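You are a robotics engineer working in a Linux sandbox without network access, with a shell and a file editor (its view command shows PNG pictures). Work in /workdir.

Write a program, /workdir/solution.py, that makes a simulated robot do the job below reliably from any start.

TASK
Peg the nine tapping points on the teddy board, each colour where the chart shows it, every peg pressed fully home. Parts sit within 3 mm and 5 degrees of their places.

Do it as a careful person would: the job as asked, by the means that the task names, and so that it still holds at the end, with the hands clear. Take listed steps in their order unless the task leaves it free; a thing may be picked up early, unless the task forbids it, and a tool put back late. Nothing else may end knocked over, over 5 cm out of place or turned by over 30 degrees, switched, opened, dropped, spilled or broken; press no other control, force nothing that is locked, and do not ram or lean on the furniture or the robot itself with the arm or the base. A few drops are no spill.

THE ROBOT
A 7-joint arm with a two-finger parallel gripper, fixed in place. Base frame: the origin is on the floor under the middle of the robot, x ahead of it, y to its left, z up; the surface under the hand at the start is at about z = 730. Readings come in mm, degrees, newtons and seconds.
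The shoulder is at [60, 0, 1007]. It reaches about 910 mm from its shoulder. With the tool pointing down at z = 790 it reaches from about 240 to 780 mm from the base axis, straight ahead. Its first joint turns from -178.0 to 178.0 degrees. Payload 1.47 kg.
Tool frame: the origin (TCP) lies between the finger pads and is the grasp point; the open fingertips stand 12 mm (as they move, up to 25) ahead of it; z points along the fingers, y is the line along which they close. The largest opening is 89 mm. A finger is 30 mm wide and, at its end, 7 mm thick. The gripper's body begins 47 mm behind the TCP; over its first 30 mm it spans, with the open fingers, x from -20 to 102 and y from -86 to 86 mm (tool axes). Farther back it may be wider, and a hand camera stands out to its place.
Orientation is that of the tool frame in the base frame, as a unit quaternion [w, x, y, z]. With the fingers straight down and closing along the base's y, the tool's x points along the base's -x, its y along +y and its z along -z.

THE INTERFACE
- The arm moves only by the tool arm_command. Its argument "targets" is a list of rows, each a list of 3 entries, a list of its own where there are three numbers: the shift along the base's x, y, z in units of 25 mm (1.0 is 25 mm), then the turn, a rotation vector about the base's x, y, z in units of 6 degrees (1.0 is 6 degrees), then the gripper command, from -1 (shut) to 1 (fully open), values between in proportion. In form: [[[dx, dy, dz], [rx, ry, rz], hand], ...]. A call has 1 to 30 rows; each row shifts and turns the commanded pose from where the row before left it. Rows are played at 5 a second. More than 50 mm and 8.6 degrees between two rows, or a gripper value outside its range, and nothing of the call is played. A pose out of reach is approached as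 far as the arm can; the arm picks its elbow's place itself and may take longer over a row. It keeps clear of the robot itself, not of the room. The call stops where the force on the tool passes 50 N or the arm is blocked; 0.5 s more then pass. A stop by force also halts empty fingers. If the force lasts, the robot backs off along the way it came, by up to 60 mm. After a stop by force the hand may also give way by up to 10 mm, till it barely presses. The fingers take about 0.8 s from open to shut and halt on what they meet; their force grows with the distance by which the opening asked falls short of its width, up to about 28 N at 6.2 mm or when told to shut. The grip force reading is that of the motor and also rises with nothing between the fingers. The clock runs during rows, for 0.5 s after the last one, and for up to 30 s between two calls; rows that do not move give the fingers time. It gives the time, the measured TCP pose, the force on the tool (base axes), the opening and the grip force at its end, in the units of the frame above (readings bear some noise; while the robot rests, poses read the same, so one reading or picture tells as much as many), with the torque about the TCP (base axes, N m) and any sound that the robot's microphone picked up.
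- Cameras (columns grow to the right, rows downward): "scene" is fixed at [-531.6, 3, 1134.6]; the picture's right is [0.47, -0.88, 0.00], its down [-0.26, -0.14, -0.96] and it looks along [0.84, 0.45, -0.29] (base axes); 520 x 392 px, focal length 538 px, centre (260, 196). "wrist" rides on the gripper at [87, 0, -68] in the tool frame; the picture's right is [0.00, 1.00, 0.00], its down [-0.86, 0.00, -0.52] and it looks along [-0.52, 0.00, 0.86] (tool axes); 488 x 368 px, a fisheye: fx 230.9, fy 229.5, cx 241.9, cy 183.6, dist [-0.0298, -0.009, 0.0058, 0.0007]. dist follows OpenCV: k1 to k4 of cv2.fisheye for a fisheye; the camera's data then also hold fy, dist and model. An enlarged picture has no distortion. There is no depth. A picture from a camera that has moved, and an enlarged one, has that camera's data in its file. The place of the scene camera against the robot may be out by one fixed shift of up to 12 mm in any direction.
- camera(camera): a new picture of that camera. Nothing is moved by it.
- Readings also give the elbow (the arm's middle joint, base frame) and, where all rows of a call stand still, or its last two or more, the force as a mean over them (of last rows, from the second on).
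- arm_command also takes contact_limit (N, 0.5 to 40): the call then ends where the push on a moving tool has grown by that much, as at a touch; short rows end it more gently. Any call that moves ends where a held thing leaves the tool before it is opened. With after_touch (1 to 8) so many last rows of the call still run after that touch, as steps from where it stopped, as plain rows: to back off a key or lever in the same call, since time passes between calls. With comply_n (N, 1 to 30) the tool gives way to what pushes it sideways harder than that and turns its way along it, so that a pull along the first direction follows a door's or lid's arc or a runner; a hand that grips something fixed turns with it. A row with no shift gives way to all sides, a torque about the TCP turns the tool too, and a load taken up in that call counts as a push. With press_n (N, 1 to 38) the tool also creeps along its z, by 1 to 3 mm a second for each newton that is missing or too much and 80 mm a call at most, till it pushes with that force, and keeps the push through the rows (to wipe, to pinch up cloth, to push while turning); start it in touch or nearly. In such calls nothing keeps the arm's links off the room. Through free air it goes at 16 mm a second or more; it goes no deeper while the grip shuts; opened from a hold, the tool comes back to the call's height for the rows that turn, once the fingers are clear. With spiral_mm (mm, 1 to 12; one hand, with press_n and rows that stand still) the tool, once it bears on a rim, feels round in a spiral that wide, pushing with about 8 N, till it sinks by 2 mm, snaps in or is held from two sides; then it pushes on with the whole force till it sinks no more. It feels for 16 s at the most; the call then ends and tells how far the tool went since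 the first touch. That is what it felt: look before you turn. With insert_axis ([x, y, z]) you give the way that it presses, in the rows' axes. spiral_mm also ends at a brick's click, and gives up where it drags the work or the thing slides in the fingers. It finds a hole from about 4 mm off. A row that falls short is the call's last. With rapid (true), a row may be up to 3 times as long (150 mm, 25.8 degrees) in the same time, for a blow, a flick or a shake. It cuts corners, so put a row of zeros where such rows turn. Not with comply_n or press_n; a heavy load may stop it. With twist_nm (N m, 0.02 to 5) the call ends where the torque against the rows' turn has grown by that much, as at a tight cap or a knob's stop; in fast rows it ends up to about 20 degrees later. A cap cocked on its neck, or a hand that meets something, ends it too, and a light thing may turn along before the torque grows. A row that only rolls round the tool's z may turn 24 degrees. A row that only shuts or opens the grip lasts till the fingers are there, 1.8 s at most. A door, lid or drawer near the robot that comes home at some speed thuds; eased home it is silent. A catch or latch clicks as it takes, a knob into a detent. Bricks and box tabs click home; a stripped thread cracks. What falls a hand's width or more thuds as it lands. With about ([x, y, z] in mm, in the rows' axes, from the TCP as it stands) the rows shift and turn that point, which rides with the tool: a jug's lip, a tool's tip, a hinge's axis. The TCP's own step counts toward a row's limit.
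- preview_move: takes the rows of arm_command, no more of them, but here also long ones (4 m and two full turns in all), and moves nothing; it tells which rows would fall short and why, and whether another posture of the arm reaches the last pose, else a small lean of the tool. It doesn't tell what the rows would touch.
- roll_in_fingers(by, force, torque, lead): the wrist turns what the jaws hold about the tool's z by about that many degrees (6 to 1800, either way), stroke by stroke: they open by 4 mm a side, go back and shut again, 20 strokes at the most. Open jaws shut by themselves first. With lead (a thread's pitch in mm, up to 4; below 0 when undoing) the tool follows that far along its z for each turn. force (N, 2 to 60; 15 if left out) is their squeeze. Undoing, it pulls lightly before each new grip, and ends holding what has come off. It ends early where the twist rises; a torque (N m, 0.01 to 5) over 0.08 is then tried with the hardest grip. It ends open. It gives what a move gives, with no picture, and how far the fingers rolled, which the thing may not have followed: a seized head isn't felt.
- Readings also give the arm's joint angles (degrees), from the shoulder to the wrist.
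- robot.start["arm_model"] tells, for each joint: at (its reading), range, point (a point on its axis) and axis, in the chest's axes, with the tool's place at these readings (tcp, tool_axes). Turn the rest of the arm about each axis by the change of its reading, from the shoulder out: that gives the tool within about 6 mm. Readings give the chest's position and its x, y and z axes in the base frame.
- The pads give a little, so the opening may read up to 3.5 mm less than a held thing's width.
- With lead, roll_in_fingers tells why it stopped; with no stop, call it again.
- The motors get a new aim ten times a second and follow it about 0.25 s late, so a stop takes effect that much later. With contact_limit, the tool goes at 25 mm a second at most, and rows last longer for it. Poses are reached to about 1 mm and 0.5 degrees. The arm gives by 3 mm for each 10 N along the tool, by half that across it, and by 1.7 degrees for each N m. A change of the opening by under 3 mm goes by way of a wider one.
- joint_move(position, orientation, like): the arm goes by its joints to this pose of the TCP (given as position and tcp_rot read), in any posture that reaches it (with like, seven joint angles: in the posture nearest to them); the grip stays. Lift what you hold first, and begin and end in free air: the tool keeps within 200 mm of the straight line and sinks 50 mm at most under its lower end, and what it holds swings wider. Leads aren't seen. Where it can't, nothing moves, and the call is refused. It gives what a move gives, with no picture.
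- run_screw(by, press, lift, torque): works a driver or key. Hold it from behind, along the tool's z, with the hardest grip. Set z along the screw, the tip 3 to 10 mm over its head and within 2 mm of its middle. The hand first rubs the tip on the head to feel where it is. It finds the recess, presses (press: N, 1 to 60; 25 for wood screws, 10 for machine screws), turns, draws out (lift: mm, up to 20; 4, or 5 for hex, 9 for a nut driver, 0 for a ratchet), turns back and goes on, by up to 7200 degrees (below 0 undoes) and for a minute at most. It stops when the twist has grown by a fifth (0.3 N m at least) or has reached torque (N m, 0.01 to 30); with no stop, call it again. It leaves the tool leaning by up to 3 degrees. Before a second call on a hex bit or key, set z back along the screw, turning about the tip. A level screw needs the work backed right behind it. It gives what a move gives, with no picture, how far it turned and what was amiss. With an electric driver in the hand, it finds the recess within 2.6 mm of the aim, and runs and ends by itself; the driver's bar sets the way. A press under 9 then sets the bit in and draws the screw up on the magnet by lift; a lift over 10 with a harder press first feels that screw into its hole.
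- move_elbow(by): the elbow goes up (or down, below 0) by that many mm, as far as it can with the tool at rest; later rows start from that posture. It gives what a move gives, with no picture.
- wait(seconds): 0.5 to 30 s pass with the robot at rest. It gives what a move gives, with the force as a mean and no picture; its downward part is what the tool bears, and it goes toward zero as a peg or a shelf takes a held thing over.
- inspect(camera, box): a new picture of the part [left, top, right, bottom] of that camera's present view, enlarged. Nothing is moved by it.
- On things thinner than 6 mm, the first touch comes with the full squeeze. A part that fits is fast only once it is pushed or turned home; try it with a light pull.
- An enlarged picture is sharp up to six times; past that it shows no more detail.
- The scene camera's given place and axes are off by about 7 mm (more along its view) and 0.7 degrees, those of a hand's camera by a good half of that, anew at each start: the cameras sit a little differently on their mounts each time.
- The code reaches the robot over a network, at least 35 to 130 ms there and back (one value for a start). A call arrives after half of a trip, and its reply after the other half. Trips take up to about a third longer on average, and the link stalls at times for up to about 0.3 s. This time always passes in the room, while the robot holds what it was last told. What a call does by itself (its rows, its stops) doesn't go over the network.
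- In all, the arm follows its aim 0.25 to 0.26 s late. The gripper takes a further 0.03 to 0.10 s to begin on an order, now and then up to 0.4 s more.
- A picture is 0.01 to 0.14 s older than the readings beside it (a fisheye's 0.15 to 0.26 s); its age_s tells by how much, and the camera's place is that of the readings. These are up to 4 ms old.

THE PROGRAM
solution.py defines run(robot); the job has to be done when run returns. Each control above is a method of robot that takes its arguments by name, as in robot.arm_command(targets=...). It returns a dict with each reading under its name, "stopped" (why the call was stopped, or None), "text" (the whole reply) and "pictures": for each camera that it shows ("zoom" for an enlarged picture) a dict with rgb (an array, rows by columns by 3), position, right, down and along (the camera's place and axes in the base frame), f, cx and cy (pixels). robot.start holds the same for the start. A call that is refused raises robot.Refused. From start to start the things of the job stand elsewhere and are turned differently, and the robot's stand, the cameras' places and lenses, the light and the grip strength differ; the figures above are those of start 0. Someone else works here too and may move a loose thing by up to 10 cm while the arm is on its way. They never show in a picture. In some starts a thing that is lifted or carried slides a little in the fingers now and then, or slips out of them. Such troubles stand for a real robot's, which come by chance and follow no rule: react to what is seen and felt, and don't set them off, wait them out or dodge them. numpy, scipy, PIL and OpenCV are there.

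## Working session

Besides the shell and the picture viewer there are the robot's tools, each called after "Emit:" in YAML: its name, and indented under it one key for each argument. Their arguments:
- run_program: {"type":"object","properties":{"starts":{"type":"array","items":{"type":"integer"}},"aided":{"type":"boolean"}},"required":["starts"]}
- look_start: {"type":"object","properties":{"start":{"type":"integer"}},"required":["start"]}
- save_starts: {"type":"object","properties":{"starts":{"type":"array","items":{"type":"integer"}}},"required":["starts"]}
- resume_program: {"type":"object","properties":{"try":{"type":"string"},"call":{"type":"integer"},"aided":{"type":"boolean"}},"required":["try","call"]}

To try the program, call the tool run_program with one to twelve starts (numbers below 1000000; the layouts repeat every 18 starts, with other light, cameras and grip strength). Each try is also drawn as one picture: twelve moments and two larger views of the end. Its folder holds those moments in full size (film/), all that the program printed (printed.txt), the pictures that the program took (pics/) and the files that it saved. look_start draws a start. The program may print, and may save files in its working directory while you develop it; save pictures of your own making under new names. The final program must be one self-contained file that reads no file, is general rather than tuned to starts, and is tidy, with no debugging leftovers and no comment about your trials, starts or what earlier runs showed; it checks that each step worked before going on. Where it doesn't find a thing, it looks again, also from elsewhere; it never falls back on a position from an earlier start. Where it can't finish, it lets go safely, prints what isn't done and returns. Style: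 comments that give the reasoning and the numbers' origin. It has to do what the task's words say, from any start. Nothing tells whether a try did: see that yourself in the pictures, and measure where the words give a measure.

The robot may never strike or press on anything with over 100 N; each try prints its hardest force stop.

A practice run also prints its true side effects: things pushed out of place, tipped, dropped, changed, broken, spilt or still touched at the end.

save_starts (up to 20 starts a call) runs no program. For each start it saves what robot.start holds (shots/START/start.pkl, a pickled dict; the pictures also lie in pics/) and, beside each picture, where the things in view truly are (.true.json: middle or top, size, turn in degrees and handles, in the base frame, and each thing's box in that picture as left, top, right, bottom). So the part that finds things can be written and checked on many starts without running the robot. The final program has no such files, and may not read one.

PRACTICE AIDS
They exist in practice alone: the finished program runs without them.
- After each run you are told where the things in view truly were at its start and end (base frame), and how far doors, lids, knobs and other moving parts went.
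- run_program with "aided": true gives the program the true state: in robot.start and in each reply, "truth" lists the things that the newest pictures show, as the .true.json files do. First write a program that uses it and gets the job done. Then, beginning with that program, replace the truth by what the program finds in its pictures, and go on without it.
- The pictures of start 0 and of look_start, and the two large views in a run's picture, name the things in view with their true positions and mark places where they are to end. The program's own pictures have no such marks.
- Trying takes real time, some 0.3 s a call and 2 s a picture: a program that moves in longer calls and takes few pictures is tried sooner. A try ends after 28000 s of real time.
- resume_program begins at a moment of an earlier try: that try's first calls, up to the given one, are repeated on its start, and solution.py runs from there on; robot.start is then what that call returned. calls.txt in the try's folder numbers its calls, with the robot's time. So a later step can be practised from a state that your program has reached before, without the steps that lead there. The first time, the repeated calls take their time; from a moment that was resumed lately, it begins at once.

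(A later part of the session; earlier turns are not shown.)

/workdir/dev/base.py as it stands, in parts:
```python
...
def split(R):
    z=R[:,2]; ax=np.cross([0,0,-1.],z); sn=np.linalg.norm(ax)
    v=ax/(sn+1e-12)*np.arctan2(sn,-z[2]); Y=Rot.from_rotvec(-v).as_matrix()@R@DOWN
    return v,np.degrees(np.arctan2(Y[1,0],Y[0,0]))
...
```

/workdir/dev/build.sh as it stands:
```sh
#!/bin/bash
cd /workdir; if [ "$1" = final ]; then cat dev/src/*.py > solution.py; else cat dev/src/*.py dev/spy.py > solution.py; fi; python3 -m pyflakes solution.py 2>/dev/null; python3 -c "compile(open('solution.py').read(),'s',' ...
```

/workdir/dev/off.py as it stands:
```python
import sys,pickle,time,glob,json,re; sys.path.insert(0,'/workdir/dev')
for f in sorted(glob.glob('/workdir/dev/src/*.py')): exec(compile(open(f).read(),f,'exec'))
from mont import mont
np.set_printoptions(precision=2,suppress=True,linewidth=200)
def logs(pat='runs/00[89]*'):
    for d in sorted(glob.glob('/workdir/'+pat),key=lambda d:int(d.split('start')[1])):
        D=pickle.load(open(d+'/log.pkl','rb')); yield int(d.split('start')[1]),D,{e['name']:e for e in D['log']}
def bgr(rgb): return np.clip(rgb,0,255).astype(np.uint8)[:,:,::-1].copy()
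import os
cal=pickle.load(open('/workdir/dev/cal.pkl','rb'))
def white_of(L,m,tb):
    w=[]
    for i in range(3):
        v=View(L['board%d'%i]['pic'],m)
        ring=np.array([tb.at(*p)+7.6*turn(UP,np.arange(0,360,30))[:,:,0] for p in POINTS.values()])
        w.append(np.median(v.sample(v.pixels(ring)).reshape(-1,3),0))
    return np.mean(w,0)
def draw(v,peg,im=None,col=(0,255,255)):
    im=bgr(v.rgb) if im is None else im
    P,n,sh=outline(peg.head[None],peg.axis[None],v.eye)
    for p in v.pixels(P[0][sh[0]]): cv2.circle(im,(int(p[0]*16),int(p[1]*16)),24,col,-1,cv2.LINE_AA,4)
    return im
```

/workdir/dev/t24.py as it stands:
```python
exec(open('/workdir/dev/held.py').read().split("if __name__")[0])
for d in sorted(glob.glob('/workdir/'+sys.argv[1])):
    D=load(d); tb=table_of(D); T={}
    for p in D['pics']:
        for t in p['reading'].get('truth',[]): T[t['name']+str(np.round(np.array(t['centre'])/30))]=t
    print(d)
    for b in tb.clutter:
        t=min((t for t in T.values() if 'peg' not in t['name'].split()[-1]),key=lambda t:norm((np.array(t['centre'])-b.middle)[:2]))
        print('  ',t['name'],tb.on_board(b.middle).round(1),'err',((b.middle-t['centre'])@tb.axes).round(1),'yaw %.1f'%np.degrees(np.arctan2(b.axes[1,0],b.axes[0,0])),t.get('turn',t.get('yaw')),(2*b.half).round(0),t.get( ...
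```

```bash
cd /workdir; grep -n -B28 -A75 'TROUBLE in hover' runs/012_start17/log.txt | cut -c1-220 | grep -v 'inspect $' | head -120
```

```text
413-   #249 t394 3 [0.0, 0.0, 24.0]  -> [318.5, 420.6, 825.3] F [0.6, 0.2, -0.2] gap 24.3  
414-  ~ plan ('pink', inf, True)
415-  ~ plan ('black', 0.1, True)
416-peg_in black cpu 37
417-locate black cpu 37
418-   #250 t397 10 [-231.4, 203.3, 21.7]  -> [89.0, 621.9, 847.4] F [-0.47, 0.24, 0.25] gap 24.3  
420-   #252 t400 8 [-49.0, -67.5, -41.6]  -> [38.4, 555.7, 805.3] F [-0.11, 0.08, 0.14] gap 24.3  
422-  ~ possible_pegs ('black', [(0.31, [-228.6, 175.3, -2.1], 0)])
423-= locate ('black', [-228.6, 175.3, -2.1], 'err [-1.3, -0.1, -0.1] tilt 0.2/0')
424-  ~ plan ('black', 0.1, True)
425-grasp black cpu 39
426-   #254 t404 8 [82.4, 79.2, 12.1]  -> [119.6, 634.7, 817.0] F [-0.38, -0.04, 0.26] gap 25.5  
428-  ~ fit black 3 0.3 [0.0, -0.0, 0.0] 0.3
429-  ~ fit black 1 0.28 [-0.0, 0.1, -0.1] 1.0
430-   #256 t405 3 [1.2, 0.2, -20.5]  -> [121.2, 636.0, 795.7] F [0.3, -0.8, -0.3] gap 25.5  
431-   #257 t408 9 [-0.4, -1.1, -23.2] {'contact_limit': 4} -> [120.3, 633.6, 773.6] F [-0.1, 0.7, -0.3] gap 25.5  
432-   #258 t408 2 [0.3, 0.8, -0.7]  -> [121.3, 635.3, 772.6] F [0.1, 0.3, -0.3] gap 25.5  
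433-   #259 t410 3 [0.0, 0.0, 0.0]  -> [121.3, 635.3, 772.6] F [-0.1, -0.09, -0.17] gap 18.0  
434-= grasp ('black', [-0.6, -0.0, 17.6], 0.4, 'lean 0', [97.7, 47.4, -18.0, 82.7, 17.1, 52.5, 47.9])
435-lift  cpu 39
436-   #260 t412 6 [0.0, 0.0, 14.0] {'contact_limit': 10} -> [121.0, 635.1, 786.2] F [0.3, 0.0, 0.3] gap 18.0  
437-   #261 t413 4 [0.0, 0.0, 45.4]  -> [119.7, 635.0, 832.1] F [0.5, 0.1, 0.0] gap 18.0  
438-insert black cpu 39
439-hover black cpu 39
440-   #262 t416 11 [276.6, -249.4, -0.5]  -> [396.9, 385.9, 830.3] F [0.68, -0.22, -0.18] gap 0.0  
441:TROUBLE in hover the peg slipped out
442-TROUBLE in insert the peg slipped out
443-TROUBLE in peg_in the peg slipped out
444-recover black cpu 39
445-let_go black cpu 39
446-   #263 t418 3 [0.0, 0.0, 0.0]  -> [396.9, 386.0, 830.3] F [0.1, -0.21, -0.11] gap 24.9  
447-locate black cpu 39
448-survey  cpu 39
449-   #264 t420 8 [-13.4, 33.5, 146.0]  -> [384.1, 417.9, 977.5] F [-0.1, -0.26, 0.47] gap 24.9  
451-   #266 t423 12 [-14.6, -153.9, -35.8]  -> [368.7, 266.2, 941.2] F [0.08, -0.54, -0.11] gap 24.9  
453-  ~ possible_pegs ('black', [(0.35, [50.0, -88.2, 8.6], 90)])
454-   #268 t426 5 [-33.1, 22.7, -106.1]  -> [335.6, 288.6, 832.5] F [0.31, 0.29, -0.64] gap 24.9  
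456-   #270 t428 11 [29.9, 71.4, 25.4]  -> [365.1, 359.0, 859.7] F [0.13, 0.12, -0.34] gap 24.9  
458-  ~ possible_pegs ('black', [(0.39, [50.1, -87.7, 8.7], 89)])
459-= locate ('black', [50.1, -87.7, 8.7], 'err [-0.4, 0.1, -0.3] tilt 90.0/90')
460-  ~ plan ('pink', inf, True)
461-  ~ plan ('black', 10.9, True)
462-peg_in black cpu 40
463-locate black cpu 40
464-   #272 t430 3 [0.4, 1.5, -1.7]  -> [367.2, 360.3, 858.0] F [0.04, 0.08, -0.33] gap 24.9  
466-   #274 t433 9 [13.1, -100.6, -40.0]  -> [380.8, 259.1, 817.0] F [0.46, -0.25, -0.12] gap 24.9  
468-  ~ possible_pegs ('black', [(0.4, [50.2, -87.7, 8.6], 90)])
469-= locate ('black', [50.2, -87.7, 8.6], 'err [-0.3, 0.0, -0.4] tilt 90.1/90')
470-  ~ plan ('black', 10.9, True)
471-grasp black cpu 41
472-   #276 t437 15 [28.8, 102.3, 12.3]  -> [408.3, 362.9, 829.5] F [0.23, 0.46, -0.06] gap 26.0  
474-  ~ fit black 3 0.38 [-0.0, 0.0, 0.1] 0.1
475-  ~ fit black 1 0.37 [-1.0, -0.4, -0.5] 2.9
476-   #278 t438 3 [1.3, -1.4, -21.1]  -> [409.1, 361.8, 808.7] F [0.1, -0.7, 0.0] gap 26.0  
477-   #279 t441 10 [0.5, -0.3, -24.3] {'contact_limit': 4} -> [410.6, 361.1, 783.8] F [-0.6, -0.1, -0.9] gap 26.0  
478-   #280 t442 2 [-0.6, 0.2, 0.3]  -> [409.5, 361.3, 783.9] F [0.0, 0.0, -0.4] gap 26.0  
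479-   #281 t444 3 [0.0, 0.0, 0.0]  -> [409.8, 361.6, 784.1] F [0.01, 0.03, 0.14] gap 18.0  
480-= grasp ('black', [-8.8, -0.0, 21.9], 29.7, 'lean 60', [49.1, 45.2, -30.5, 103.2, 72.1, 91.1, -151.9])
481-lift  cpu 41
482-   #282 t445 6 [0.0, 0.0, 14.0] {'contact_limit': 10} -> [409.9, 361.7, 798.1] F [-0.6, 1.1, -0.3] gap 18.0  
483-   #283 t446 2 [0.0, 0.0, 18.4]  -> [409.4, 361.0, 817.2] F [0.1, 0.2, -0.8] gap 18.0  
484-insert black cpu 41
485-hover black cpu 41
486-   #284 t450 14 [-26.4, 37.9, 11.3]  -> [383.5, 400.0, 827.2] F [0.0, -0.31, -0.02] gap 17.5  
488-   #286 t451 5 [0.0, 0.0, -19.0] {'contact_limit': 3} -> [383.7, 400.0, 808.1] F [-0.7, 0.0, -0.2] gap 17.5  
490-  ~ fit_held ([-8.8, -0.0, 21.9], 29.7, [-1.8, -0.1, 1.8], 1.3)
491-= hover ('black', [-10.6, -0.1, 23.6], 31.1, 'err [2.3, -1.8, -1.1] tilt 1.1/1')
492-enter  cpu 41
493-   #288 t453 2 [-2.3, 0.7, -7.3] {'contact_limit': 4} -> [381.6, 401.0, 801.2] F [0.1, 1.0, -0.2] gap 17.5  
494-   #289 t455 8 [0.0, 0.0, -10.0] {'contact_limit': 4} -> [381.5, 400.5, 795.5] F [0.1, 1.0, 1.0] gap 17.5 stopped in row 7: the force on the tool changed by as much as wa 
495-   #290 t459 6 [0.0, 0.0, 0.0] {'press_n': 5, 'spiral_mm': 5} -> [383.2, 399.2, 786.4] F [-0.19, -0.45, 3.75] gap 17.5 stopped in row 6: it sank and bears again, or is held from two s the tool went since the first to
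496-= enter (np.True_, [0.0, 0.0, 0.0], -10.2)
497-   #291 t460 2 [0.0, 0.0, 0.0] {'contact_limit': 6} -> [383.2, 399.3, 786.4] F [0.44, 0.13, 0.45] gap 17.5  
498-let_go black cpu 41
499-   #292 t462 3 [0.0, 0.0, 0.0]  -> [383.2, 399.2, 786.3] F [0.16, -0.13, 0.24] gap 24.9  
500-   #293 t463 5 [-0.1, -0.1, 18.0]  -> [384.2, 400.2, 804.4] F [-0.3, 0.7, 0.6] gap 24.9  
501-   #294 t464 2 [0.0, 0.0, 19.6]  -> [383.6, 399.8, 822.9] F [-0.8, -0.3, 1.2] gap 24.9  
502-  ~ plan ('pink', inf, True)
503-  ~ plan ('black', 0.1, True)
504-peg_in black cpu 41
505-locate black cpu 41
506-   #295 t466 7 [51.5, -20.0, 68.6]  -> [435.4, 378.6, 893.5] F [-0.07, 0.04, 0.35] gap 24.9  
508-   #297 t470 13 [-37.1, -108.9, -70.6]  -> [397.8, 270.3, 822.4] F [-0.06, 0.21, -0.22] gap 24.9  
510-  ~ possible_pegs ('black', [(0.23, [46.1, -73.1, 15.6], 0)])
511-= locate ('black', [46.1, -73.1, 15.6], 'err [-1.6, 0.5, -0.4] tilt 0.2/2')
512-press_again black cpu 42
513-grasp black cpu 42
514-   #299 t472 6 [-2.3, 116.2, 12.7]  -> [395.7, 385.9, 834.4] F [-0.01, 0.05, 0.17] gap 25.7  
516-  ~ fit black 3 0.23 [0.4, 0.1, 0.3] 0.6
```

```bash
cd /workdir; dev/build.sh
```

```text
1676 solution.py
```

Emit:
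run_program:
  starts: [19,2,5,6,7,8,10,12,15]
  aided: true

```text
start 19: the program ran to its end; ended at 516 s after 303 calls; force stops 0; side effects: none; picture: runs/013_start19/film.png
truly, at the start (base frame, mm): teddy board middle [710.0, 100.0, 743.0], turned -90.0 degrees; red peg middle [632.0, -157.0, 748.0], turned -97.0 degrees; orange peg middle [548.0, 286.0, 748.0], turned 36.0 degrees; yellow peg middle [702.0, -44.0, 753.0], turned -172.0 degrees; green peg middle [578.0, 245.0, 748.0], turned 112.0 degrees; blue peg middle [654.0, 237.0, 748.0], turned -15.0 degrees; purple peg middle [597.0, -47.0, 748.0], turned 72.0 degrees; pink peg middle [546.0, -55.0, 748.0], turned -129.0 degrees; white peg middle [649.0, 325.0, 748.0], turned -138.0 degrees; black peg middle [860.0, 242.0, 748.0], turned -95.0 degrees
truly, at the end (base frame, mm): teddy board middle [708.0, 100.0, 743.0], turned -90.0 degrees; red peg middle [658.0, 187.0, 761.0], turned -96.0 degrees; orange peg middle [820.0, 100.0, 761.0], turned -65.0 degrees; yellow peg middle [791.0, 125.0, 761.0], turned 119.0 degrees; green peg middle [770.0, 43.0, 761.0], turned 153.0 degrees; blue peg middle [747.0, 137.0, 761.0], turned -26.0 degrees; purple peg middle [733.0, 100.0, 761.0], turned 68.0 degrees; pink peg middle [697.0, 100.0, 761.0], turned -127.0 degrees; white peg middle [668.0, 133.0, 761.0], turned -143.0 degrees; black peg middle [634.0, 53.0, 761.0], turned -163.0 degrees; peg strip middle [730.0, -72.0, 740.0], turned -90.0 degrees; flashcards middle [645.0, -215.0, 738.0], turned -84.0 degrees; pocket pad middle [750.0, -220.0, 739.0], turned 90.0 degrees; balm tin middle [835.0, -225.0, 739.0], turned -90.0 degrees; peg strip middle [730.0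, 272.0, 740.0], turned -90.0 degrees; points chart middle [1003.0, 90.0, 863.0], turned -86.0 degrees
truly, parts that move: mailer left inner wall turns from 90 (shut) to 0 (open) degrees: 0 at the start, 0 to 0 on the way, 0 at the end; mailer left wall top turns from 90 (shut) to 0 (open) degrees: 0 at the start, 0 to 0 on the way, 0 at the end; mailer left front ear turns from 90 (shut) to 0 (open) degrees: -0 at the start, -0 to -0 on the way, -0 at the end
all nine pegs are home
t=516 calls=303 cpu=36 tries 111111111

start 2: the program ran to its end; ended at 483 s after 294 calls; force stops 0; side effects: none; picture: runs/013_start2/film.png
truly, at the start (base frame, mm): teddy board middle [400.0, 460.0, 743.0], turned 0.0 degrees; red peg middle [450.0, 279.0, 748.0], turned 16.0 degrees; orange peg middle [344.0, 642.0, 748.0], turned 73.0 degrees; yellow peg middle [541.0, 323.0, 748.0], turned 167.0 degrees; green peg middle [178.0, 534.0, 748.0], turned 9.0 degrees; blue peg middle [261.0, 435.0, 748.0], turned 63.0 degrees; purple peg middle [597.0, 635.0, 748.0], turned 33.0 degrees; pink peg middle [536.0, 430.0, 748.0], turned -74.0 degrees; white peg middle [195.0, 645.0, 748.0], turned -82.0 degrees; black peg middle [189.0, 605.0, 748.0], turned 20.0 degrees; peg strip middle [228.0, 480.0, 740.0], turned 0.0 degrees
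truly, at the end (base frame, mm): teddy board middle [400.0, 460.0, 743.0], turned 0.0 degrees; red peg middle [313.0, 410.0, 761.0], turned 17.0 degrees; orange peg middle [400.0, 572.0, 761.0], turned 66.0 degrees; yellow peg middle [375.0, 543.0, 761.0], turned -164.0 degrees; green peg middle [457.0, 522.0, 761.0], turned 3.0 degrees; blue peg middle [363.0, 499.0, 761.0], turned 61.0 degrees; purple peg middle [400.0, 485.0, 761.0], turned 54.0 degrees; pink peg middle [400.0, 449.0, 761.0], turned -76.0 degrees; white peg middle [367.0, 420.0, 761.0], turned -90.0 degrees; black peg middle [447.0, 386.0, 761.0], turned 19.0 degrees; peg strip middle [228.0, 480.0, 740.0], turned 0.0 degrees; points chart middle [412.0, 791.0, 863.0], turned 2.0 degrees; peg strip middle [572.0, 480.0, 740.0], turned 0.0 degrees
truly, parts that move: mailer left inner wall turns from 90 (shut) to 0 (open) degrees: 0 at the start, 0 to 0 on the way, 0 at the end; mailer left outer wall turns from 90 (shut) to 0 (open) degrees: 0 at the start, 0 to 0 on the way, 0 at the end; mailer left wall top turns from 90 (shut) to 0 (open) degrees: 0 at the start, 0 to 0 on the way, 0 at the end; mailer left front ear turns from 90 (shut) to 0 (open) degrees: -0 at the start, -0 to -0 on the way, -0 at the end; mailer left back ear turns from 90 (shut) to 0 (open) degrees: 0 at the start, 0 to 0 on the way, 0 at the end
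all nine pegs are home
t=483 calls=294 cpu=39 tries 111111111

start 5: the program ran to its end; ended at 534 s after 321 calls; force stops 0; side effects: none; picture: runs/013_start5/film.png
truly, at the start (base frame, mm): teddy board middle [250.0, 460.0, 743.0], turned 0.0 degrees; red peg middle [499.0, 564.0, 748.0], turned 80.0 degrees; orange peg middle [98.0, 332.0, 748.0], turned 91.0 degrees; yellow peg middle [483.0, 624.0, 748.0], turned 32.0 degrees; green peg middle [38.0, 485.0, 748.0], turned -68.0 degrees; blue peg middle [106.0, 415.0, 753.0], turned -84.0 degrees; purple peg middle [401.0, 622.0, 748.0], turned 21.0 degrees; pink peg middle [503.0, 472.0, 748.0], turned 134.0 degrees; white peg middle [96.0, 293.0, 748.0], turned 165.0 degrees; black peg middle [50.0, 631.0, 748.0], turned -23.0 degrees; peg strip middle [78.0, 480.0, 740.0], turned 0.0 degrees; peg strip middle [422.0, 480.0, 740.0], turned 0.0 degrees
truly, at the end (base frame, mm): teddy board middle [250.0, 460.0, 743.0], turned 0.0 degrees; red peg middle [163.0, 410.0, 761.0], turned 75.0 degrees; orange peg middle [250.0, 572.0, 761.0], turned 93.0 degrees; yellow peg middle [225.0, 543.0, 761.0], turned -31.0 degrees; green peg middle [307.0, 522.0, 761.0], turned -83.0 degrees; blue peg middle [213.0, 499.0, 761.0], turned -83.0 degrees; purple peg middle [250.0, 485.0, 761.0], turned 29.0 degrees; pink peg middle [250.0, 449.0, 761.0], turned 134.0 degrees; white peg middle [217.0, 420.0, 761.0], turned 159.0 degrees; black peg middle [297.0, 386.0, 761.0], turned -19.0 degrees; peg strip middle [78.0, 480.0, 740.0], turned 0.0 degrees; peg strip middle [422.0, 480.0, 740.0], turned 0.0 degrees; points chart middle [326.0, 781.0, 863.0], turned 10.0 degrees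; flashcards middle [565.0, 395.0, 738.0], turned 6.0 degrees; pocket pad middle [570.0, 500.0, 739.0], turned 180.0 degrees; balm tin middle [575.0, 585.0, 739.0], turned 0.0 degrees
truly, parts that move: mailer left inner wall turns from 90 (shut) to 0 (open) degrees: 0 at the start, 0 to 0 on the way, 0 at the end; mailer left wall top turns from 90 (shut) to 0 (open) degrees: 0 at the start, 0 to 0 on the way, 0 at the end; mailer left front ear turns from 90 (shut) to 0 (open) degrees: -0 at the start, -0 to -0 on the way, -0 at the end; mailer left outer wall turns from 90 (shut) to 0 (open) degrees: 0 at the start, 0 to 0 on the way, 0 at the end; mailer left back ear turns from 90 (shut) to 0 (open) degrees: 0 at the start, 0 to 0 on the way, 0 at the end; mailer left lid wing turns from 90 (shut) to 0 (open) degrees: 0 at the start, 0 to 0 on the way, 0 at the end
all nine pegs are home
t=534 calls=321 cpu=39 tries 111111211

start 6: the program ran to its end; ended at 596 s after 394 calls; force stops 0; side effects: none; picture: runs/013_start6/film.png
truly, at the start (base frame, mm): teddy board middle [350.0, 510.0, 743.0], turned 0.0 degrees; red peg middle [611.0, 558.0, 748.0], turned -70.0 degrees; orange peg middle [123.0, 556.0, 748.0], turned -5.0 degrees; yellow peg middle [581.0, 435.0, 748.0], turned -129.0 degrees; green peg middle [234.0, 700.0, 748.0], turned -174.0 degrees; blue peg middle [125.0, 436.0, 748.0], turned 40.0 degrees; purple peg middle [586.0, 629.0, 748.0], turned 85.0 degrees; pink peg middle [491.0, 508.0, 748.0], turned -154.0 degrees; white peg middle [137.0, 514.0, 748.0], turned 91.0 degrees; black peg middle [208.0, 379.0, 748.0], turned 41.0 degrees
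truly, at the end (base frame, mm): teddy board middle [350.0, 510.0, 743.0], turned 0.0 degrees; red peg middle [263.0, 460.0, 761.0], turned -18.0 degrees; orange peg middle [350.0, 622.0, 761.0], turned 13.0 degrees; yellow peg middle [325.0, 593.0, 761.0], turned 138.0 degrees; green peg middle [407.0, 572.0, 761.0], turned -175.0 degrees; blue peg middle [313.0, 549.0, 761.0], turned 44.0 degrees; purple peg middle [350.0, 535.0, 761.0], turned 50.0 degrees; pink peg middle [350.0, 499.0, 761.0], turned -153.0 degrees; white peg middle [317.0, 470.0, 761.0], turned 83.0 degrees; black peg middle [397.0, 436.0, 761.0], turned 44.0 degrees; peg strip middle [178.0, 530.0, 740.0], turned 0.0 degrees; peg strip middle [522.0, 530.0, 740.0], turned 0.0 degrees; flashcards middle [665.0, 445.0, 738.0], turned 6.0 degrees; points chart middle [352.0, 835.0, 863.0], turned -1.0 degrees; pocket pad middle [670.0, 550.0, 739.0], turned 180.0 degrees
truly, parts that move: mailer left inner wall turns from 90 (shut) to 0 (open) degrees: 0 at the start, 0 to 0 on the way, 0 at the end; mailer left wall top turns from 90 (shut) to 0 (open) degrees: 0 at the start, 0 to 0 on the way, 0 at the end; mailer left front ear turns from 90 (shut) to 0 (open) degrees: -0 at the start, -0 to -0 on the way, -0 at the end; mailer left back ear turns from 90 (shut) to 0 (open) degrees: 0 at the start, 0 to 0 on the way, 0 at the end
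yellow: the fingers shut to 0.0 mm instead of 18
all nine pegs are home
t=596 calls=394 cpu=45 tries 114111111

start 7: the program ran to its end; ended at 489 s after 286 calls; force stops 0; side effects: none; picture: runs/013_start7/film.png
truly, at the start (base frame, mm): teddy board middle [502.0, 361.0, 743.0], turned -45.0 degrees; red peg middle [501.0, 119.0, 748.0], turned 174.0 degrees; orange peg middle [465.0, 523.0, 748.0], turned 121.0 degrees; yellow peg middle [772.0, 306.0, 748.0], turned -11.0 degrees; green peg middle [261.0, 344.0, 748.0], turned -179.0 degrees; blue peg middle [498.0, 581.0, 748.0], turned -55.0 degrees; purple peg middle [552.0, 132.0, 748.0], turned 54.0 degrees; pink peg middle [717.0, 241.0, 748.0], turned -12.0 degrees; white peg middle [386.0, 565.0, 748.0], turned -84.0 degrees; black peg middle [321.0, 290.0, 748.0], turned 84.0 degrees; peg strip middle [638.0, 253.0, 740.0], turned -45.0 degrees; flashcards middle [679.0, 92.0, 738.0], turned -39.0 degrees
truly, at the end (base frame, mm): teddy board middle [502.0, 361.0, 743.0], turned -45.0 degrees; red peg middle [405.0, 387.0, 761.0], turned -162.0 degrees; orange peg middle [581.0, 440.0, 761.0], turned 79.0 degrees; yellow peg middle [543.0, 437.0, 761.0], turned -8.0 degrees; green peg middle [586.0, 364.0, 761.0], turned 177.0 degrees; blue peg middle [504.0, 415.0, 761.0], turned -54.0 degrees; purple peg middle [520.0, 378.0, 761.0], turned 37.0 degrees; pink peg middle [494.0, 353.0, 761.0], turned -62.0 degrees; white peg middle [450.0, 356.0, 761.0], turned -88.0 degrees; black peg middle [483.0, 275.0, 761.0], turned 79.0 degrees; peg strip middle [395.0, 496.0, 740.0], turned -45.0 degrees; peg strip middle [638.0, 253.0, 740.0], turned -45.0 degrees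; points chart middle [753.0, 562.0, 863.0], turned -51.0 degrees; pocket pad middle [757.0, 163.0, 739.0], turned 135.0 degrees; flashcards middle [679.0, 92.0, 738.0], turned -39.0 degrees; balm tin middle [820.0, 219.0, 739.0], turned -45.0 degrees
truly, parts that move: mailer left inner wall turns from 90 (shut) to 0 (open) degrees: 0 at the start, 0 to 0 on the way, 0 at the end; mailer left wall top turns from 90 (shut) to 0 (open) degrees: 0 at the start, 0 to 0 on the way, 0 at the end; mailer left front ear turns from 90 (shut) to 0 (open) degrees: -0 at the start, -0 to -0 on the way, -0 at the end
all nine pegs are home
t=488 calls=286 cpu=40 tries 111111111

start 8: the program ran to its end; ended at 494 s after 312 calls; force stops 0; side effects: none; picture: runs/013_start8/film.png
truly, at the start (base frame, mm): teddy board middle [300.0, 510.0, 743.0], turned 0.0 degrees; red peg middle [544.0, 589.0, 748.0], turned 164.0 degrees; orange peg middle [125.0, 328.0, 748.0], turned 8.0 degrees; yellow peg middle [529.0, 637.0, 748.0], turned -134.0 degrees; green peg middle [216.0, 689.0, 748.0], turned -122.0 degrees; blue peg middle [163.0, 562.0, 748.0], turned -58.0 degrees; purple peg middle [444.0, 644.0, 753.0], turned 166.0 degrees; pink peg middle [542.0, 513.0, 748.0], turned 87.0 degrees; white peg middle [144.0, 669.0, 748.0], turned -92.0 degrees; black peg middle [89.0, 546.0, 748.0], turned 54.0 degrees; peg strip middle [128.0, 530.0, 740.0], turned 0.0 degrees
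truly, at the end (base frame, mm): teddy board middle [300.0, 510.0, 743.0], turned 0.0 degrees; red peg middle [213.0, 460.0, 761.0], turned 156.0 degrees; orange peg middle [300.0, 622.0, 761.0], turned 13.0 degrees; yellow peg middle [275.0, 593.0, 761.0], turned -163.0 degrees; green peg middle [357.0, 572.0, 761.0], turned -131.0 degrees; blue peg middle [263.0, 549.0, 761.0], turned -61.0 degrees; purple peg middle [300.0, 535.0, 761.0], turned 176.0 degrees; pink peg middle [300.0, 499.0, 761.0], turned 100.0 degrees; white peg middle [267.0, 470.0, 761.0], turned -96.0 degrees; black peg middle [347.0, 436.0, 761.0], turned 34.0 degrees; peg strip middle [472.0, 530.0, 740.0], turned 0.0 degrees; flashcards middle [615.0, 445.0, 738.0], turned 6.0 degrees; pocket pad middle [620.0, 550.0, 739.0], turned 180.0 degrees; peg strip middle [128.0, 530.0, 740.0], turned 0.0 degrees; balm tin middle [625.0, 635.0, 739.0], turned 0.0 degrees; points chart middle [298.0, 839.0, 863.0], turned -7.0 degrees
truly, parts that move: mailer left inner wall turns from 90 (shut) to 0 (open) degrees: 0 at the start, 0 to 0 on the way, 0 at the end; mailer left wall top turns from 90 (shut) to 0 (open) degrees: 0 at the start, 0 to 0 on the way, 0 at the end; mailer left front ear turns from 90 (shut) to 0 (open) degrees: -0 at the start, -0 to -0 on the way, -0 at the end; mailer left back ear turns from 90 (shut) to 0 (open) degrees: 0 at the start, 0 to 0 on the way, 0 at the end
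all nine pegs are home
t=494 calls=312 cpu=43 tries 111111111

start 10: the program ran to its end; ended at 456 s after 294 calls; force stops 0; side effects: none; picture: runs/013_start10/film.png
truly, at the start (base frame, mm): teddy board middle [410.0, -450.0, 743.0], turned -90.0 degrees; red peg middle [453.0, -687.0, 748.0], turned 19.0 degrees; orange peg middle [414.0, -258.0, 754.0], turned 56.0 degrees; yellow peg middle [380.0, -587.0, 748.0], turned 88.0 degrees; green peg middle [508.0, -311.0, 748.0], turned -102.0 degrees; blue peg middle [237.0, -300.0, 748.0], turned -166.0 degrees; purple peg middle [346.0, -588.0, 748.0], turned 107.0 degrees; pink peg middle [280.0, -626.0, 748.0], turned 6.0 degrees; white peg middle [332.0, -301.0, 748.0], turned -61.0 degrees; black peg middle [253.0, -232.0, 748.0], turned -30.0 degrees; peg strip middle [505.0, -259.0, 740.0], turned -91.0 degrees
truly, at the end (base frame, mm): teddy board middle [410.0, -450.0, 743.0], turned -90.0 degrees; red peg middle [360.0, -363.0, 761.0], turned -6.0 degrees; orange peg middle [522.0, -450.0, 761.0], turned 58.0 degrees; yellow peg middle [493.0, -425.0, 761.0], turned 76.0 degrees; green peg middle [472.0, -507.0, 761.0], turned -108.0 degrees; blue peg middle [449.0, -413.0, 761.0], turned -165.0 degrees; purple peg middle [435.0, -450.0, 761.0], turned 93.0 degrees; pink peg middle [399.0, -450.0, 761.0], turned 1.0 degrees; white peg middle [370.0, -417.0, 761.0], turned -54.0 degrees; black peg middle [336.0, -497.0, 761.0], turned -32.0 degrees; peg strip middle [430.0, -622.0, 740.0], turned -90.0 degrees; peg strip middle [505.0, -259.0, 740.0], turned -91.0 degrees; flashcards middle [345.0, -765.0, 738.0], turned -84.0 degrees; pocket pad middle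 [450.0, -770.0, 739.0], turned 90.0 degrees
truly, parts that move: mailer left inner wall turns from 90 (shut) to 0 (open) degrees: 0 at the start, 0 to 0 on the way, 0 at the end; mailer left wall top turns from 90 (shut) to 0 (open) degrees: 0 at the start, 0 to 0 on the way, 0 at the end; mailer left front ear turns from 90 (shut) to 0 (open) degrees: -0 at the start, -0 to -0 on the way, -0 at the end
all nine pegs are home
t=456 calls=294 cpu=42 tries 111111111

start 12: the program ran to its end; ended at 582 s after 369 calls; force stops 0; side effects: none; picture: runs/013_start12/film.png
truly, at the start (base frame, mm): teddy board middle [400.0, 460.0, 743.0], turned 0.0 degrees; red peg middle [645.0, 311.0, 748.0], turned 83.0 degrees; orange peg middle [227.0, 659.0, 748.0], turned 59.0 degrees; yellow peg middle [646.0, 487.0, 748.0], turned -28.0 degrees; green peg middle [291.0, 663.0, 748.0], turned 21.0 degrees; blue peg middle [182.0, 457.0, 748.0], turned -150.0 degrees; purple peg middle [630.0, 567.0, 748.0], turned 30.0 degrees; white peg middle [264.0, 523.0, 748.0], turned 78.0 degrees; black peg middle [250.0, 305.0, 748.0], turned 27.0 degrees; peg strip middle [228.0, 480.0, 740.0], turned 0.0 degrees
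truly, at the end (base frame, mm): teddy board middle [400.0, 459.0, 743.0], turned 0.0 degrees; red peg middle [313.0, 409.0, 761.0], turned 82.0 degrees; orange peg middle [401.0, 571.0, 761.0], turned 57.0 degrees; yellow peg middle [375.0, 542.0, 761.0], turned -92.0 degrees; green peg middle [457.0, 521.0, 761.0], turned 4.0 degrees; blue peg middle [363.0, 498.0, 761.0], turned -150.0 degrees; purple peg middle [400.0, 484.0, 761.0], turned 8.0 degrees; pink peg middle [400.0, 448.0, 761.0], turned 146.0 degrees; white peg middle [367.0, 419.0, 761.0], turned 75.0 degrees; black peg middle [447.0, 385.0, 761.0], turned 26.0 degrees; peg strip middle [228.0, 480.0, 740.0], turned 0.0 degrees; peg strip middle [572.0, 480.0, 740.0], turned 0.0 degrees; flashcards middle [715.0, 395.0, 738.0], turned 6.0 degrees; pocket pad middle [720.0, 500.0, 739.0], turned 180.0 degrees; points chart middle [409.0, 794.0, 863.0], turned -1.0 degrees
truly, parts that move: mailer left inner wall turns from 90 (shut) to 0 (open) degrees: 0 at the start, 0 to 0 on the way, 0 at the end; mailer left wall top turns from 90 (shut) to 0 (open) degrees: 0 at the start, 0 to 0 on the way, 0 at the end; mailer left front ear turns from 90 (shut) to 0 (open) degrees: -0 at the start, -0 to -0 on the way, -0 at the end
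all nine pegs are home
t=582 calls=369 cpu=44 tries 111111311

start 15: the program ran to its end; ended at 628 s after 403 calls; force stops 0; side effects: none; picture: runs/013_start15/film.png
truly, at the start (base frame, mm): teddy board middle [337.0, 489.0, 743.0], turned 0.0 degrees; red peg middle [472.0, 413.0, 748.0], turned 95.0 degrees; orange peg middle [382.0, 666.0, 748.0], turned 94.0 degrees; yellow peg middle [589.0, 477.0, 748.0], turned 109.0 degrees; green peg middle [180.0, 376.0, 748.0], turned 100.0 degrees; blue peg middle [126.0, 636.0, 748.0], turned 152.0 degrees; purple peg middle [584.0, 522.0, 748.0], turned 137.0 degrees; pink peg middle [476.0, 539.0, 748.0], turned 177.0 degrees; white peg middle [227.0, 678.0, 748.0], turned -103.0 degrees; black peg middle [443.0, 680.0, 748.0], turned -27.0 degrees
truly, at the end (base frame, mm): teddy board middle [337.0, 489.0, 743.0], turned 0.0 degrees; red peg middle [250.0, 439.0, 761.0], turned 146.0 degrees; orange peg middle [338.0, 601.0, 761.0], turned 108.0 degrees; yellow peg middle [313.0, 572.0, 761.0], turned 143.0 degrees; green peg middle [395.0, 551.0, 761.0], turned 102.0 degrees; blue peg middle [300.0, 528.0, 761.0], turned 155.0 degrees; purple peg middle [337.0, 514.0, 761.0], turned 141.0 degrees; pink peg middle [337.0, 478.0, 761.0], turned -131.0 degrees; white peg middle [304.0, 449.0, 761.0], turned -102.0 degrees; black peg middle [384.0, 415.0, 761.0], turned -70.0 degrees; peg strip middle [523.0, 530.0, 740.0], turned 0.0 degrees; peg strip middle [178.0, 530.0, 740.0], turned 0.0 degrees; flashcards middle [665.0, 445.0, 738.0], turned 6.0 degrees; pocket pad middle [670.0, 550.0, 739.0], turned 180.0 degrees; balm tin middle [675.0, 635.0, 739.0], turned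 0.0 degrees
truly, parts that move: mailer left inner wall turns from 90 (shut) to 0 (open) degrees: 0 at the start, 0 to 0 on the way, 0 at the end; mailer left wall top turns from 90 (shut) to 0 (open) degrees: 0 at the start, 0 to 0 on the way, 0 at the end; mailer left front ear turns from 90 (shut) to 0 (open) degrees: -0 at the start, -0 to -0 on the way, -0 at the end
red: the fingers met something on the way down
red: the fingers met something on the way down
red: the fingers met something on the way down
red: the fingers met something on the way down
all nine pegs are home
t=628 calls=403 cpu=50 tries 711111111
```

```bash
cd /workdir; grep -n -B16 -A22 'TROUBLE in grasp' runs/013_start6/log.txt | cut -c1-220 | grep -v 'inspect $' | head -60; echo ------; grep -n '= prepare' runs/013_start15/log.txt | cut -c1-700; grep -nE 'locate.*red|grasp.*red|plan.*red|fit red|TROUBLE in grasp|stopped in row|possible_pegs \(.red' runs/013_start15/log.txt | cut -c1-200 | head -70; python3 dev/t24.py 'runs/013_start15'
```

```text
187-   #116 t193 11 [-5.8, -71.7, 15.6]  -> [510.8, 383.0, 842.8] F [-0.13, 0.06, 0.55] gap 24.9  
189-  ~ possible_pegs ('yellow', [(0.34, [230.5, -74.8, -2.7], 0)])
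190-= locate ('yellow', [230.5, -74.8, -2.7], 'err [-1.0, 0.0, -0.6] tilt 0.1/0')
191-  ~ plan ('yellow', 0.1, True)
192-grasp yellow cpu 30
193-   #118 t195 7 [69.2, 51.9, -25.9]  -> [579.7, 435.2, 816.6] F [0.21, -0.12, 0.14] gap 25.8  
195-  ~ fit yellow 3 0.34 [0.0, -0.2, 0.1] 0.1
196-  ~ fit yellow 1 0.33 [-0.1, -0.1, 0.1] 5.5
197-   #120 t197 3 [0.4, -0.4, -20.5]  -> [578.8, 436.7, 795.7] F [0.1, 0.2, -0.7] gap 25.8  
198-   #121 t199 9 [1.3, -1.9, -23.6] {'contact_limit': 4} -> [582.6, 435.4, 772.3] F [0.3, 0.1, 0.1] gap 25.8  
199-   #122 t200 2 [-1.5, -0.4, -0.1]  -> [581.1, 434.1, 772.1] F [-0.1, 0.4, -0.6] gap 25.8  
200-   #123 t201 2 [-0.6, 0.4, -0.0]  -> [580.4, 434.9, 770.9] F [-1.0, -0.1, -0.2] gap 25.8  
201-   #124 t202 2 [-0.2, -0.1, 0.7]  -> [580.3, 434.7, 772.3] F [-0.6, -0.3, 0.0] gap 25.8  
202-   #125 t204 3 [0.0, 0.0, 0.0]  -> [579.7, 433.8, 772.2] F [0.19, -0.01, 0.15] gap 0.0  
203:TROUBLE in grasp the fingers shut to 0.0 mm instead of 18
204-TROUBLE in peg_in the fingers shut to 0.0 mm instead of 18
205-recover yellow cpu 30
206-let_go yellow cpu 30
207-   #126 t205 3 [0.0, 0.0, 0.0]  -> [580.2, 434.2, 772.5] F [0.09, 0.07, 0.07] gap 24.9  
208-   #127 t207 5 [0.0, -0.0, 18.0]  -> [579.1, 433.8, 791.0] F [0.1, -0.4, -0.7] gap 24.9  
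209-   #128 t208 3 [0.0, 0.0, 33.1]  -> [580.1, 434.4, 824.6] F [0.5, 0.7, 0.5] gap 24.9  
210-  ~ plan ('green', 0.6, True)
211-peg_in green cpu 30
212-locate green cpu 30
213-   #129 t211 13 [-378.2, 249.9, 23.3]  -> [201.1, 684.7, 844.5] F [0.0, 0.0, -0.09] gap 24.9  
215-   #131 t215 16 [-28.1, -13.3, -16.4]  -> [173.7, 670.6, 829.5] F [0.26, -0.25, -0.03] gap 24.9  
217-  ~ possible_pegs ('green', [(0.27, [-116.0, 190.6, -2.6], 0)])
218-= locate ('green', [-116.0, 190.6, -2.6], 'err [-0.5, 0.4, -0.5] tilt 0.1/0')
219-  ~ plan ('green', 0.6, True)
220-grasp green cpu 31
221-   #133 t220 20 [63.6, 26.0, -10.2]  -> [237.2, 697.1, 818.3] F [-0.1, -0.26, 0.18] gap 26.2  
223-  ~ fit green 3 0.3 [-0.1, -0.0, -0.1] 0.3
224-  ~ fit green 1 0.38 [0.5, -0.7, 0.7] 1.8
225-   #135 t222 3 [0.0, -0.5, -20.0]  -> [235.7, 696.8, 797.3] F [-0.1, 0.3, -0.3] gap 26.2  
------
67:= prepare ([337.1, 488.7, 757.1], -0.2, [2.9, 2.9, -6.4, -0.2, 0.2, 0.2], 6, {'red': 'err [-3.5, -70.3, 8.9] tilt 0.1/90', 'orange': 'err [-0.5, 0.0, 1.1] tilt 0.2/0', 'green': 'err [0.2, -0.2, -0.7] tilt 0.0/0', 'purple': 'err [-0.2, -0.1, 0.7] tilt 0.1/0', 'pink': 'err [0.1, -0.3, 0.9] tilt 0.0/0', 'white': 'err [-0.1, -0.1, -0.3] tilt 0.0/0', 'black': 'err [-0.2, 0.3, 0.6] tilt 0.1/0', 'yellow': 'err [-0.1, 0.7, 2.5] tilt 0.1/0', 'blue': 'err [0.1, 0.1, 0.3] tilt 0.1/0'})
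44:  ~ possible_pegs ('red', [(0.3, [134.6, -75.6, -2.2], 0)])
68:  ~ plan ('red', 0.1, True)
70:locate red cpu 26
75:  ~ possible_pegs ('red', [])
81:  ~ possible_pegs ('red', [(0.46, [137.3, -12.7, -18.5], 90)])
86:  ~ possible_pegs ('red', [(0.47, [136.8, -12.4, -18.4], 89)])
87:= locate ('red', [136.8, -12.4, -18.4], 'err [-0.9, -0.1, -0.3] tilt 89.9/90')
88:  ~ plan ('red', 19.3, False)
89:grasp red cpu 29
92:  ~ fit red 3 0.47 [0.0, -0.1, -0.1] 0.5
93:  ~ fit red 1 0.49 [-0.2, 0.0, -0.1] 0.5
95:   #59 t111 9 [-0.7, -0.2, -23.2] {'contact_limit': 4} -> [474.5, 471.0, 765.9] F [-0.4, -0.4, 0.5] gap 26.0 stopped in row 8: the force on the tool changed by as much as wa 
96:TROUBLE in grasp the fingers met something on the way down
187:   #112 t190 6 [0.0, 0.0, 0.0] {'press_n': 5, 'spiral_mm': 5} -> [315.2, 569.2, 792.3] F [-1.32, 1.05, 3.35] gap 18.0 stopped in row 6: it sank and bears again, or is held from two s the tool went
290:   #177 t280 8 [0.0, 0.0, -10.0] {'contact_limit': 4} -> [301.6, 527.8, 793.7] F [-0.2, 0.0, 0.2] gap 17.8 stopped in row 8: the force on the tool changed by as much as wa 
337:   #205 t323 8 [0.0, 0.0, -10.0] {'contact_limit': 4} -> [331.8, 514.3, 799.8] F [-0.7, -0.3, -0.1] gap 18.1 stopped in row 8: the force on the tool changed by as much as wa 
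338:   #206 t333 6 [0.0, 0.0, 0.0] {'press_n': 5, 'spiral_mm': 5} -> [331.4, 514.7, 791.0] F [-0.24, -0.17, 4.54] gap 18.1 stopped in row 6: it sank and bears again, or is held from two s the tool wen
497:  ~ plan ('red', inf, True)
499:locate red cpu 40
504:  ~ possible_pegs ('red', [(0.4, [136.7, -12.6, -17.7], 90)])
505:= locate ('red', [136.7, -12.6, -17.7], 'err [-1.0, -0.3, 0.4] tilt 90.0/90')
506:  ~ plan ('red', 24.3, True)
507:grasp red cpu 42
510:  ~ fit red 3 0.41 [-0.0, -0.2, -0.1] 0.2
511:  ~ fit red 1 0.51 [-0.0, -0.1, -0.6] 0.3
513:   #312 t489 9 [-0.5, 0.6, -23.9] {'contact_limit': 4} -> [472.2, 463.1, 771.2] F [0.6, -0.8, 0.3] gap 25.6 stopped in row 6: the force on the tool changed by as much as wa 
514:TROUBLE in grasp the fingers met something on the way down
520:  ~ plan ('red', 30.3, True)
522:locate red cpu 42
527:  ~ possible_pegs ('red', [(0.38, [136.4, -12.7, -18.3], 90)])
528:= locate ('red', [136.4, -12.7, -18.3], 'err [-1.3, -0.4, -0.1] tilt 90.0/90')
529:  ~ plan ('red', 36.1, False)
530:grasp red cpu 44
533:  ~ fit red 3 0.32 [0.5, -0.2, 0.2] 0.4
534:  ~ fit red 1 0.39 [0.3, -0.4, -0.6] 0.4
536:   #322 t505 9 [-0.7, 1.4, -23.8] {'contact_limit': 4} -> [475.2, 485.6, 767.2] F [-1.2, 0.1, -0.1] gap 25.6 stopped in row 8: the force on the tool changed by as much as wa 
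537:TROUBLE in grasp the fingers met something on the way down
543:  ~ plan ('red', inf, True)
545:locate red cpu 44
550:  ~ possible_pegs ('red', [(0.42, [136.7, -12.4, -17.7], 90)])
551:= locate ('red', [136.7, -12.4, -17.7], 'err [-1.0, -0.0, 0.5] tilt 90.1/90')
552:  ~ plan ('red', 30.4, True)
553:grasp red cpu 46
556:  ~ fit red 3 0.43 [-0.1, -0.2, -0.1] 0.1
557:  ~ fit red 1 0.5 [-0.4, -0.1, -0.6] 1.2
559:   #332 t519 9 [0.2, 0.7, -23.1] {'contact_limit': 4} -> [473.4, 460.8, 771.1] F [-0.5, -1.1, -0.1] gap 25.6 stopped in row 6: the force on the tool changed by as much as wa 
560:TROUBLE in grasp the fingers met something on the way down
566:  ~ plan ('red', 36.4, True)
568:locate red cpu 46
573:  ~ possible_pegs ('red', [(0.42, [136.7, -12.3, -18.1], 90)])
574:= locate ('red', [136.7, -12.3, -18.1], 'err [-1.0, 0.0, 0.0] tilt 90.0/90')
575:  ~ plan ('red', 44.5, False)
576:grasp red cpu 48
579:  ~ fit red 3 0.42 [0.1, -0.1, -0.5] 0.1
580:  ~ fit red 1 0.49 [0.3, -0.1, 0.2] 0.1
585:= grasp ('red', [5.1, 7.0, 18.5], 180.0, 'lean 0', [61.5, 47.5, -15.3, 84.7, 14.5, 49.7, 43.7])
598:   #352 t550 12 [0.0, 0.0, -10.0] {'contact_limit': 1.5} -> [383.1, 486.0, 783.9] F [0.1, -0.2, -0.2] gap 35.7 stopped in row 8: the force on the tool changed by as much as wa 
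603:  ~ plan ('red', 10.6, True)
605:locate red cpu 48
610:  ~ possible_pegs ('red', [(0.34, [54.6, -3.6, 8.5], 90)])
611:= locate ('red', [54.6, -3.6, 8.5], 'err [-0.3, -0.2, -0.3] tilt 90.1/90')
612:  ~ plan ('red', 10.7, True)
613:grasp red cpu 48
616:  ~ fit red 3 0.31 [-0.1, -0.2, -0.3] 0.1
617:  ~ fit red 1 0.31 [-0.3, -0.2, -0.4] 0.2
624:= grasp ('red', [-8.7, 0.0, 21.6], 29.8, 'lean 60', [20.5, 49.9, 19.2, 92.0, 50.1, 65.4, -132.9])
639:   #376 t588 8 [0.0, 0.0, -10.0] {'contact_limit': 4} -> [236.7, 454.4, 795.8] F [0.0, 0.8, 0.3] gap 17.5 stopped in row 6: the force on the tool changed by as much as wa 
640:   #377 t593 6 [0.0, 0.0, 0.0] {'press_n': 5, 'spiral_mm': 5} -> [237.7, 451.7, 786.7] F [-0.32, -0.4, 3.9] gap 17.5 stopped in row 6: it sank and bears again, or is held from two s the tool went 
647:  ~ plan ('red', 0.1, True)
649:locate red cpu 49
/workdir/runs/013_start15
   peg strip [-158.2   39.2  -17. ] err [ 1.  -1.6  0.1] yaw 0.1 0.0 [ 44. 230.  20.] [44.0, 230.0, 20.0]
   peg strip [185.3  41.6 -17. ] err [-0.5 -0.2  0.1] yaw 0.1 0.0 [ 44. 230.  20.] [44.0, 230.0, 20.0]
   balm tin [339.6 149.  -17. ] err [2.  1.7 1.1] yaw 90.0 0.0 [50. 50. 20.] [48.0, 48.0, 18.0]
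   pocket pad [332.8  63.9 -17. ] err [0.  1.7 1.1] yaw 90.0 180.0 [48. 52. 20.] [52.0, 52.0, 18.0]
   mailer left inner wall [415.  -13.8 -17. ] err [-19.   10.7   9.1] yaw 90.0 None [116.  56.  20.] None
   flashcards [326.5 -41.4 -17. ] err [-1.5  1.4  2.1] yaw 5.9 6.0 [69. 93. 20.] [56.0, 86.0, 17.0]
```

```bash
cd /workdir; OMP_NUM_THREADS=1 python3 dev/held.py 'runs/01[123]*' | tail -22; cat > dev/odd.sh <<'EOF'
for d in $@; do echo $d; grep -E 'fit_held|TROUBLE in (peg_in|locate|recover)|joint_move|move_board|track_board|= enter \(np.False|set_aside|press_again|put_down|out of reach' $d/log.txt | python3 -c "
import sys
for l in sys.stdin:
    if 'fit_held' in l:
        a=eval(l.split('fit_held')[1])
        if max(map(abs,a[2]))<2.5 and a[3]<4: continue
    print('   ',l.strip()[:170])"; done
EOF
bash dev/odd.sh runs/013*
```

```text
011_start0 194 pink [ 2.1 -1.2  0.5] -0.3 True
011_start0 248 black [ 1.4 -1.5  1.6] 0.2 True
012_start14 224 black [ 1.7 -1.7  0.1] -1.0 True
012_start16 289 white [-1.5  0.8 -0.8] -3.8 True
012_start17 124 yellow [ 2.8 -0.   0.2] 0.3 True
012_start17 206 purple [ 2.5 -0.2 -0.1] 0.5 True
013_start10 89 yellow [ 1.2 -2.1  1. ] -0.6 True
013_start10 224 white [ 1.4 -2.  -0.3] -0.8 True
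013_start10 250 black [ 1.2 -2.2 -0.5] 0.0 True
013_start12 94 orange [2.  0.7 1.7] 0.6 True
013_start12 219 white [ 3. -0.  0.] 0.1 True
013_start12 247 black [ 2.5 -0.5  0.1] 0.3 True
013_start19 255 white [ 0.3 -1.9 -1.3] 0.1 True
013_start5 257 white [-2.6  0.7 -0. ] 0.6 True
013_start5 284 black [-2.7  0.5 -0.2] 0.4 True
013_start6 173 blue [ 2.3 -0.4  0. ] 0.6 True
013_start7 137 blue [3.2 0.4 0.2] 0.0 True
013_start7 163 purple [2.4 1.  0.1] 0.3 True
013_start8 147 blue [ 3.  -0.   0.4] 0.2 True
013_start8 176 purple [ 2.3 -0.4  0.6] -0.6 True
013_start8 206 pink [ 2.4 -0.3 -0.4] 0.2 True
185
runs/013_start10
    #1 joint_move [-9.8, -13.8, 0.7, 125.5, 0.1, 68.3, 170.6]
    #47 joint_move [-58.0, 13.0, 1.0, 102.3, -0.3, 64.6, -57.0]
runs/013_start12
    put_down pink cpu 42
    ~ fit_held ([-9.3, 0.0, 22.2], 30.1, [-2.5, -1.2, 1.8], 1.7)
    press_again pink cpu 43
runs/013_start15
    #1 joint_move [21.1, -14.6, -0.1, 123.8, -0.2, 70.7, -159.0]
    TROUBLE in peg_in the fingers met something on the way down
    TROUBLE in peg_in the fingers met something on the way down
    TROUBLE in peg_in the fingers met something on the way down
    TROUBLE in peg_in the fingers met something on the way down
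    put_down red cpu 48
    press_again red cpu 50
runs/013_start19
    move_board [-2.1, 0.0, 0.0] cpu 29
runs/013_start2
runs/013_start5
    press_again pink cpu 38
runs/013_start6
    TROUBLE in peg_in the fingers shut to 0.0 mm instead of 18
    put_down yellow cpu 41
    press_again yellow cpu 44
runs/013_start7
    #1 joint_move [23.7, -21.3, -0.6, 118.7, -0.4, 82.6, -157.0]
    #123 joint_move [36.3, 8.4, 2.3, 108.6, 0.4, 62.9, -6.3]
runs/013_start8
```

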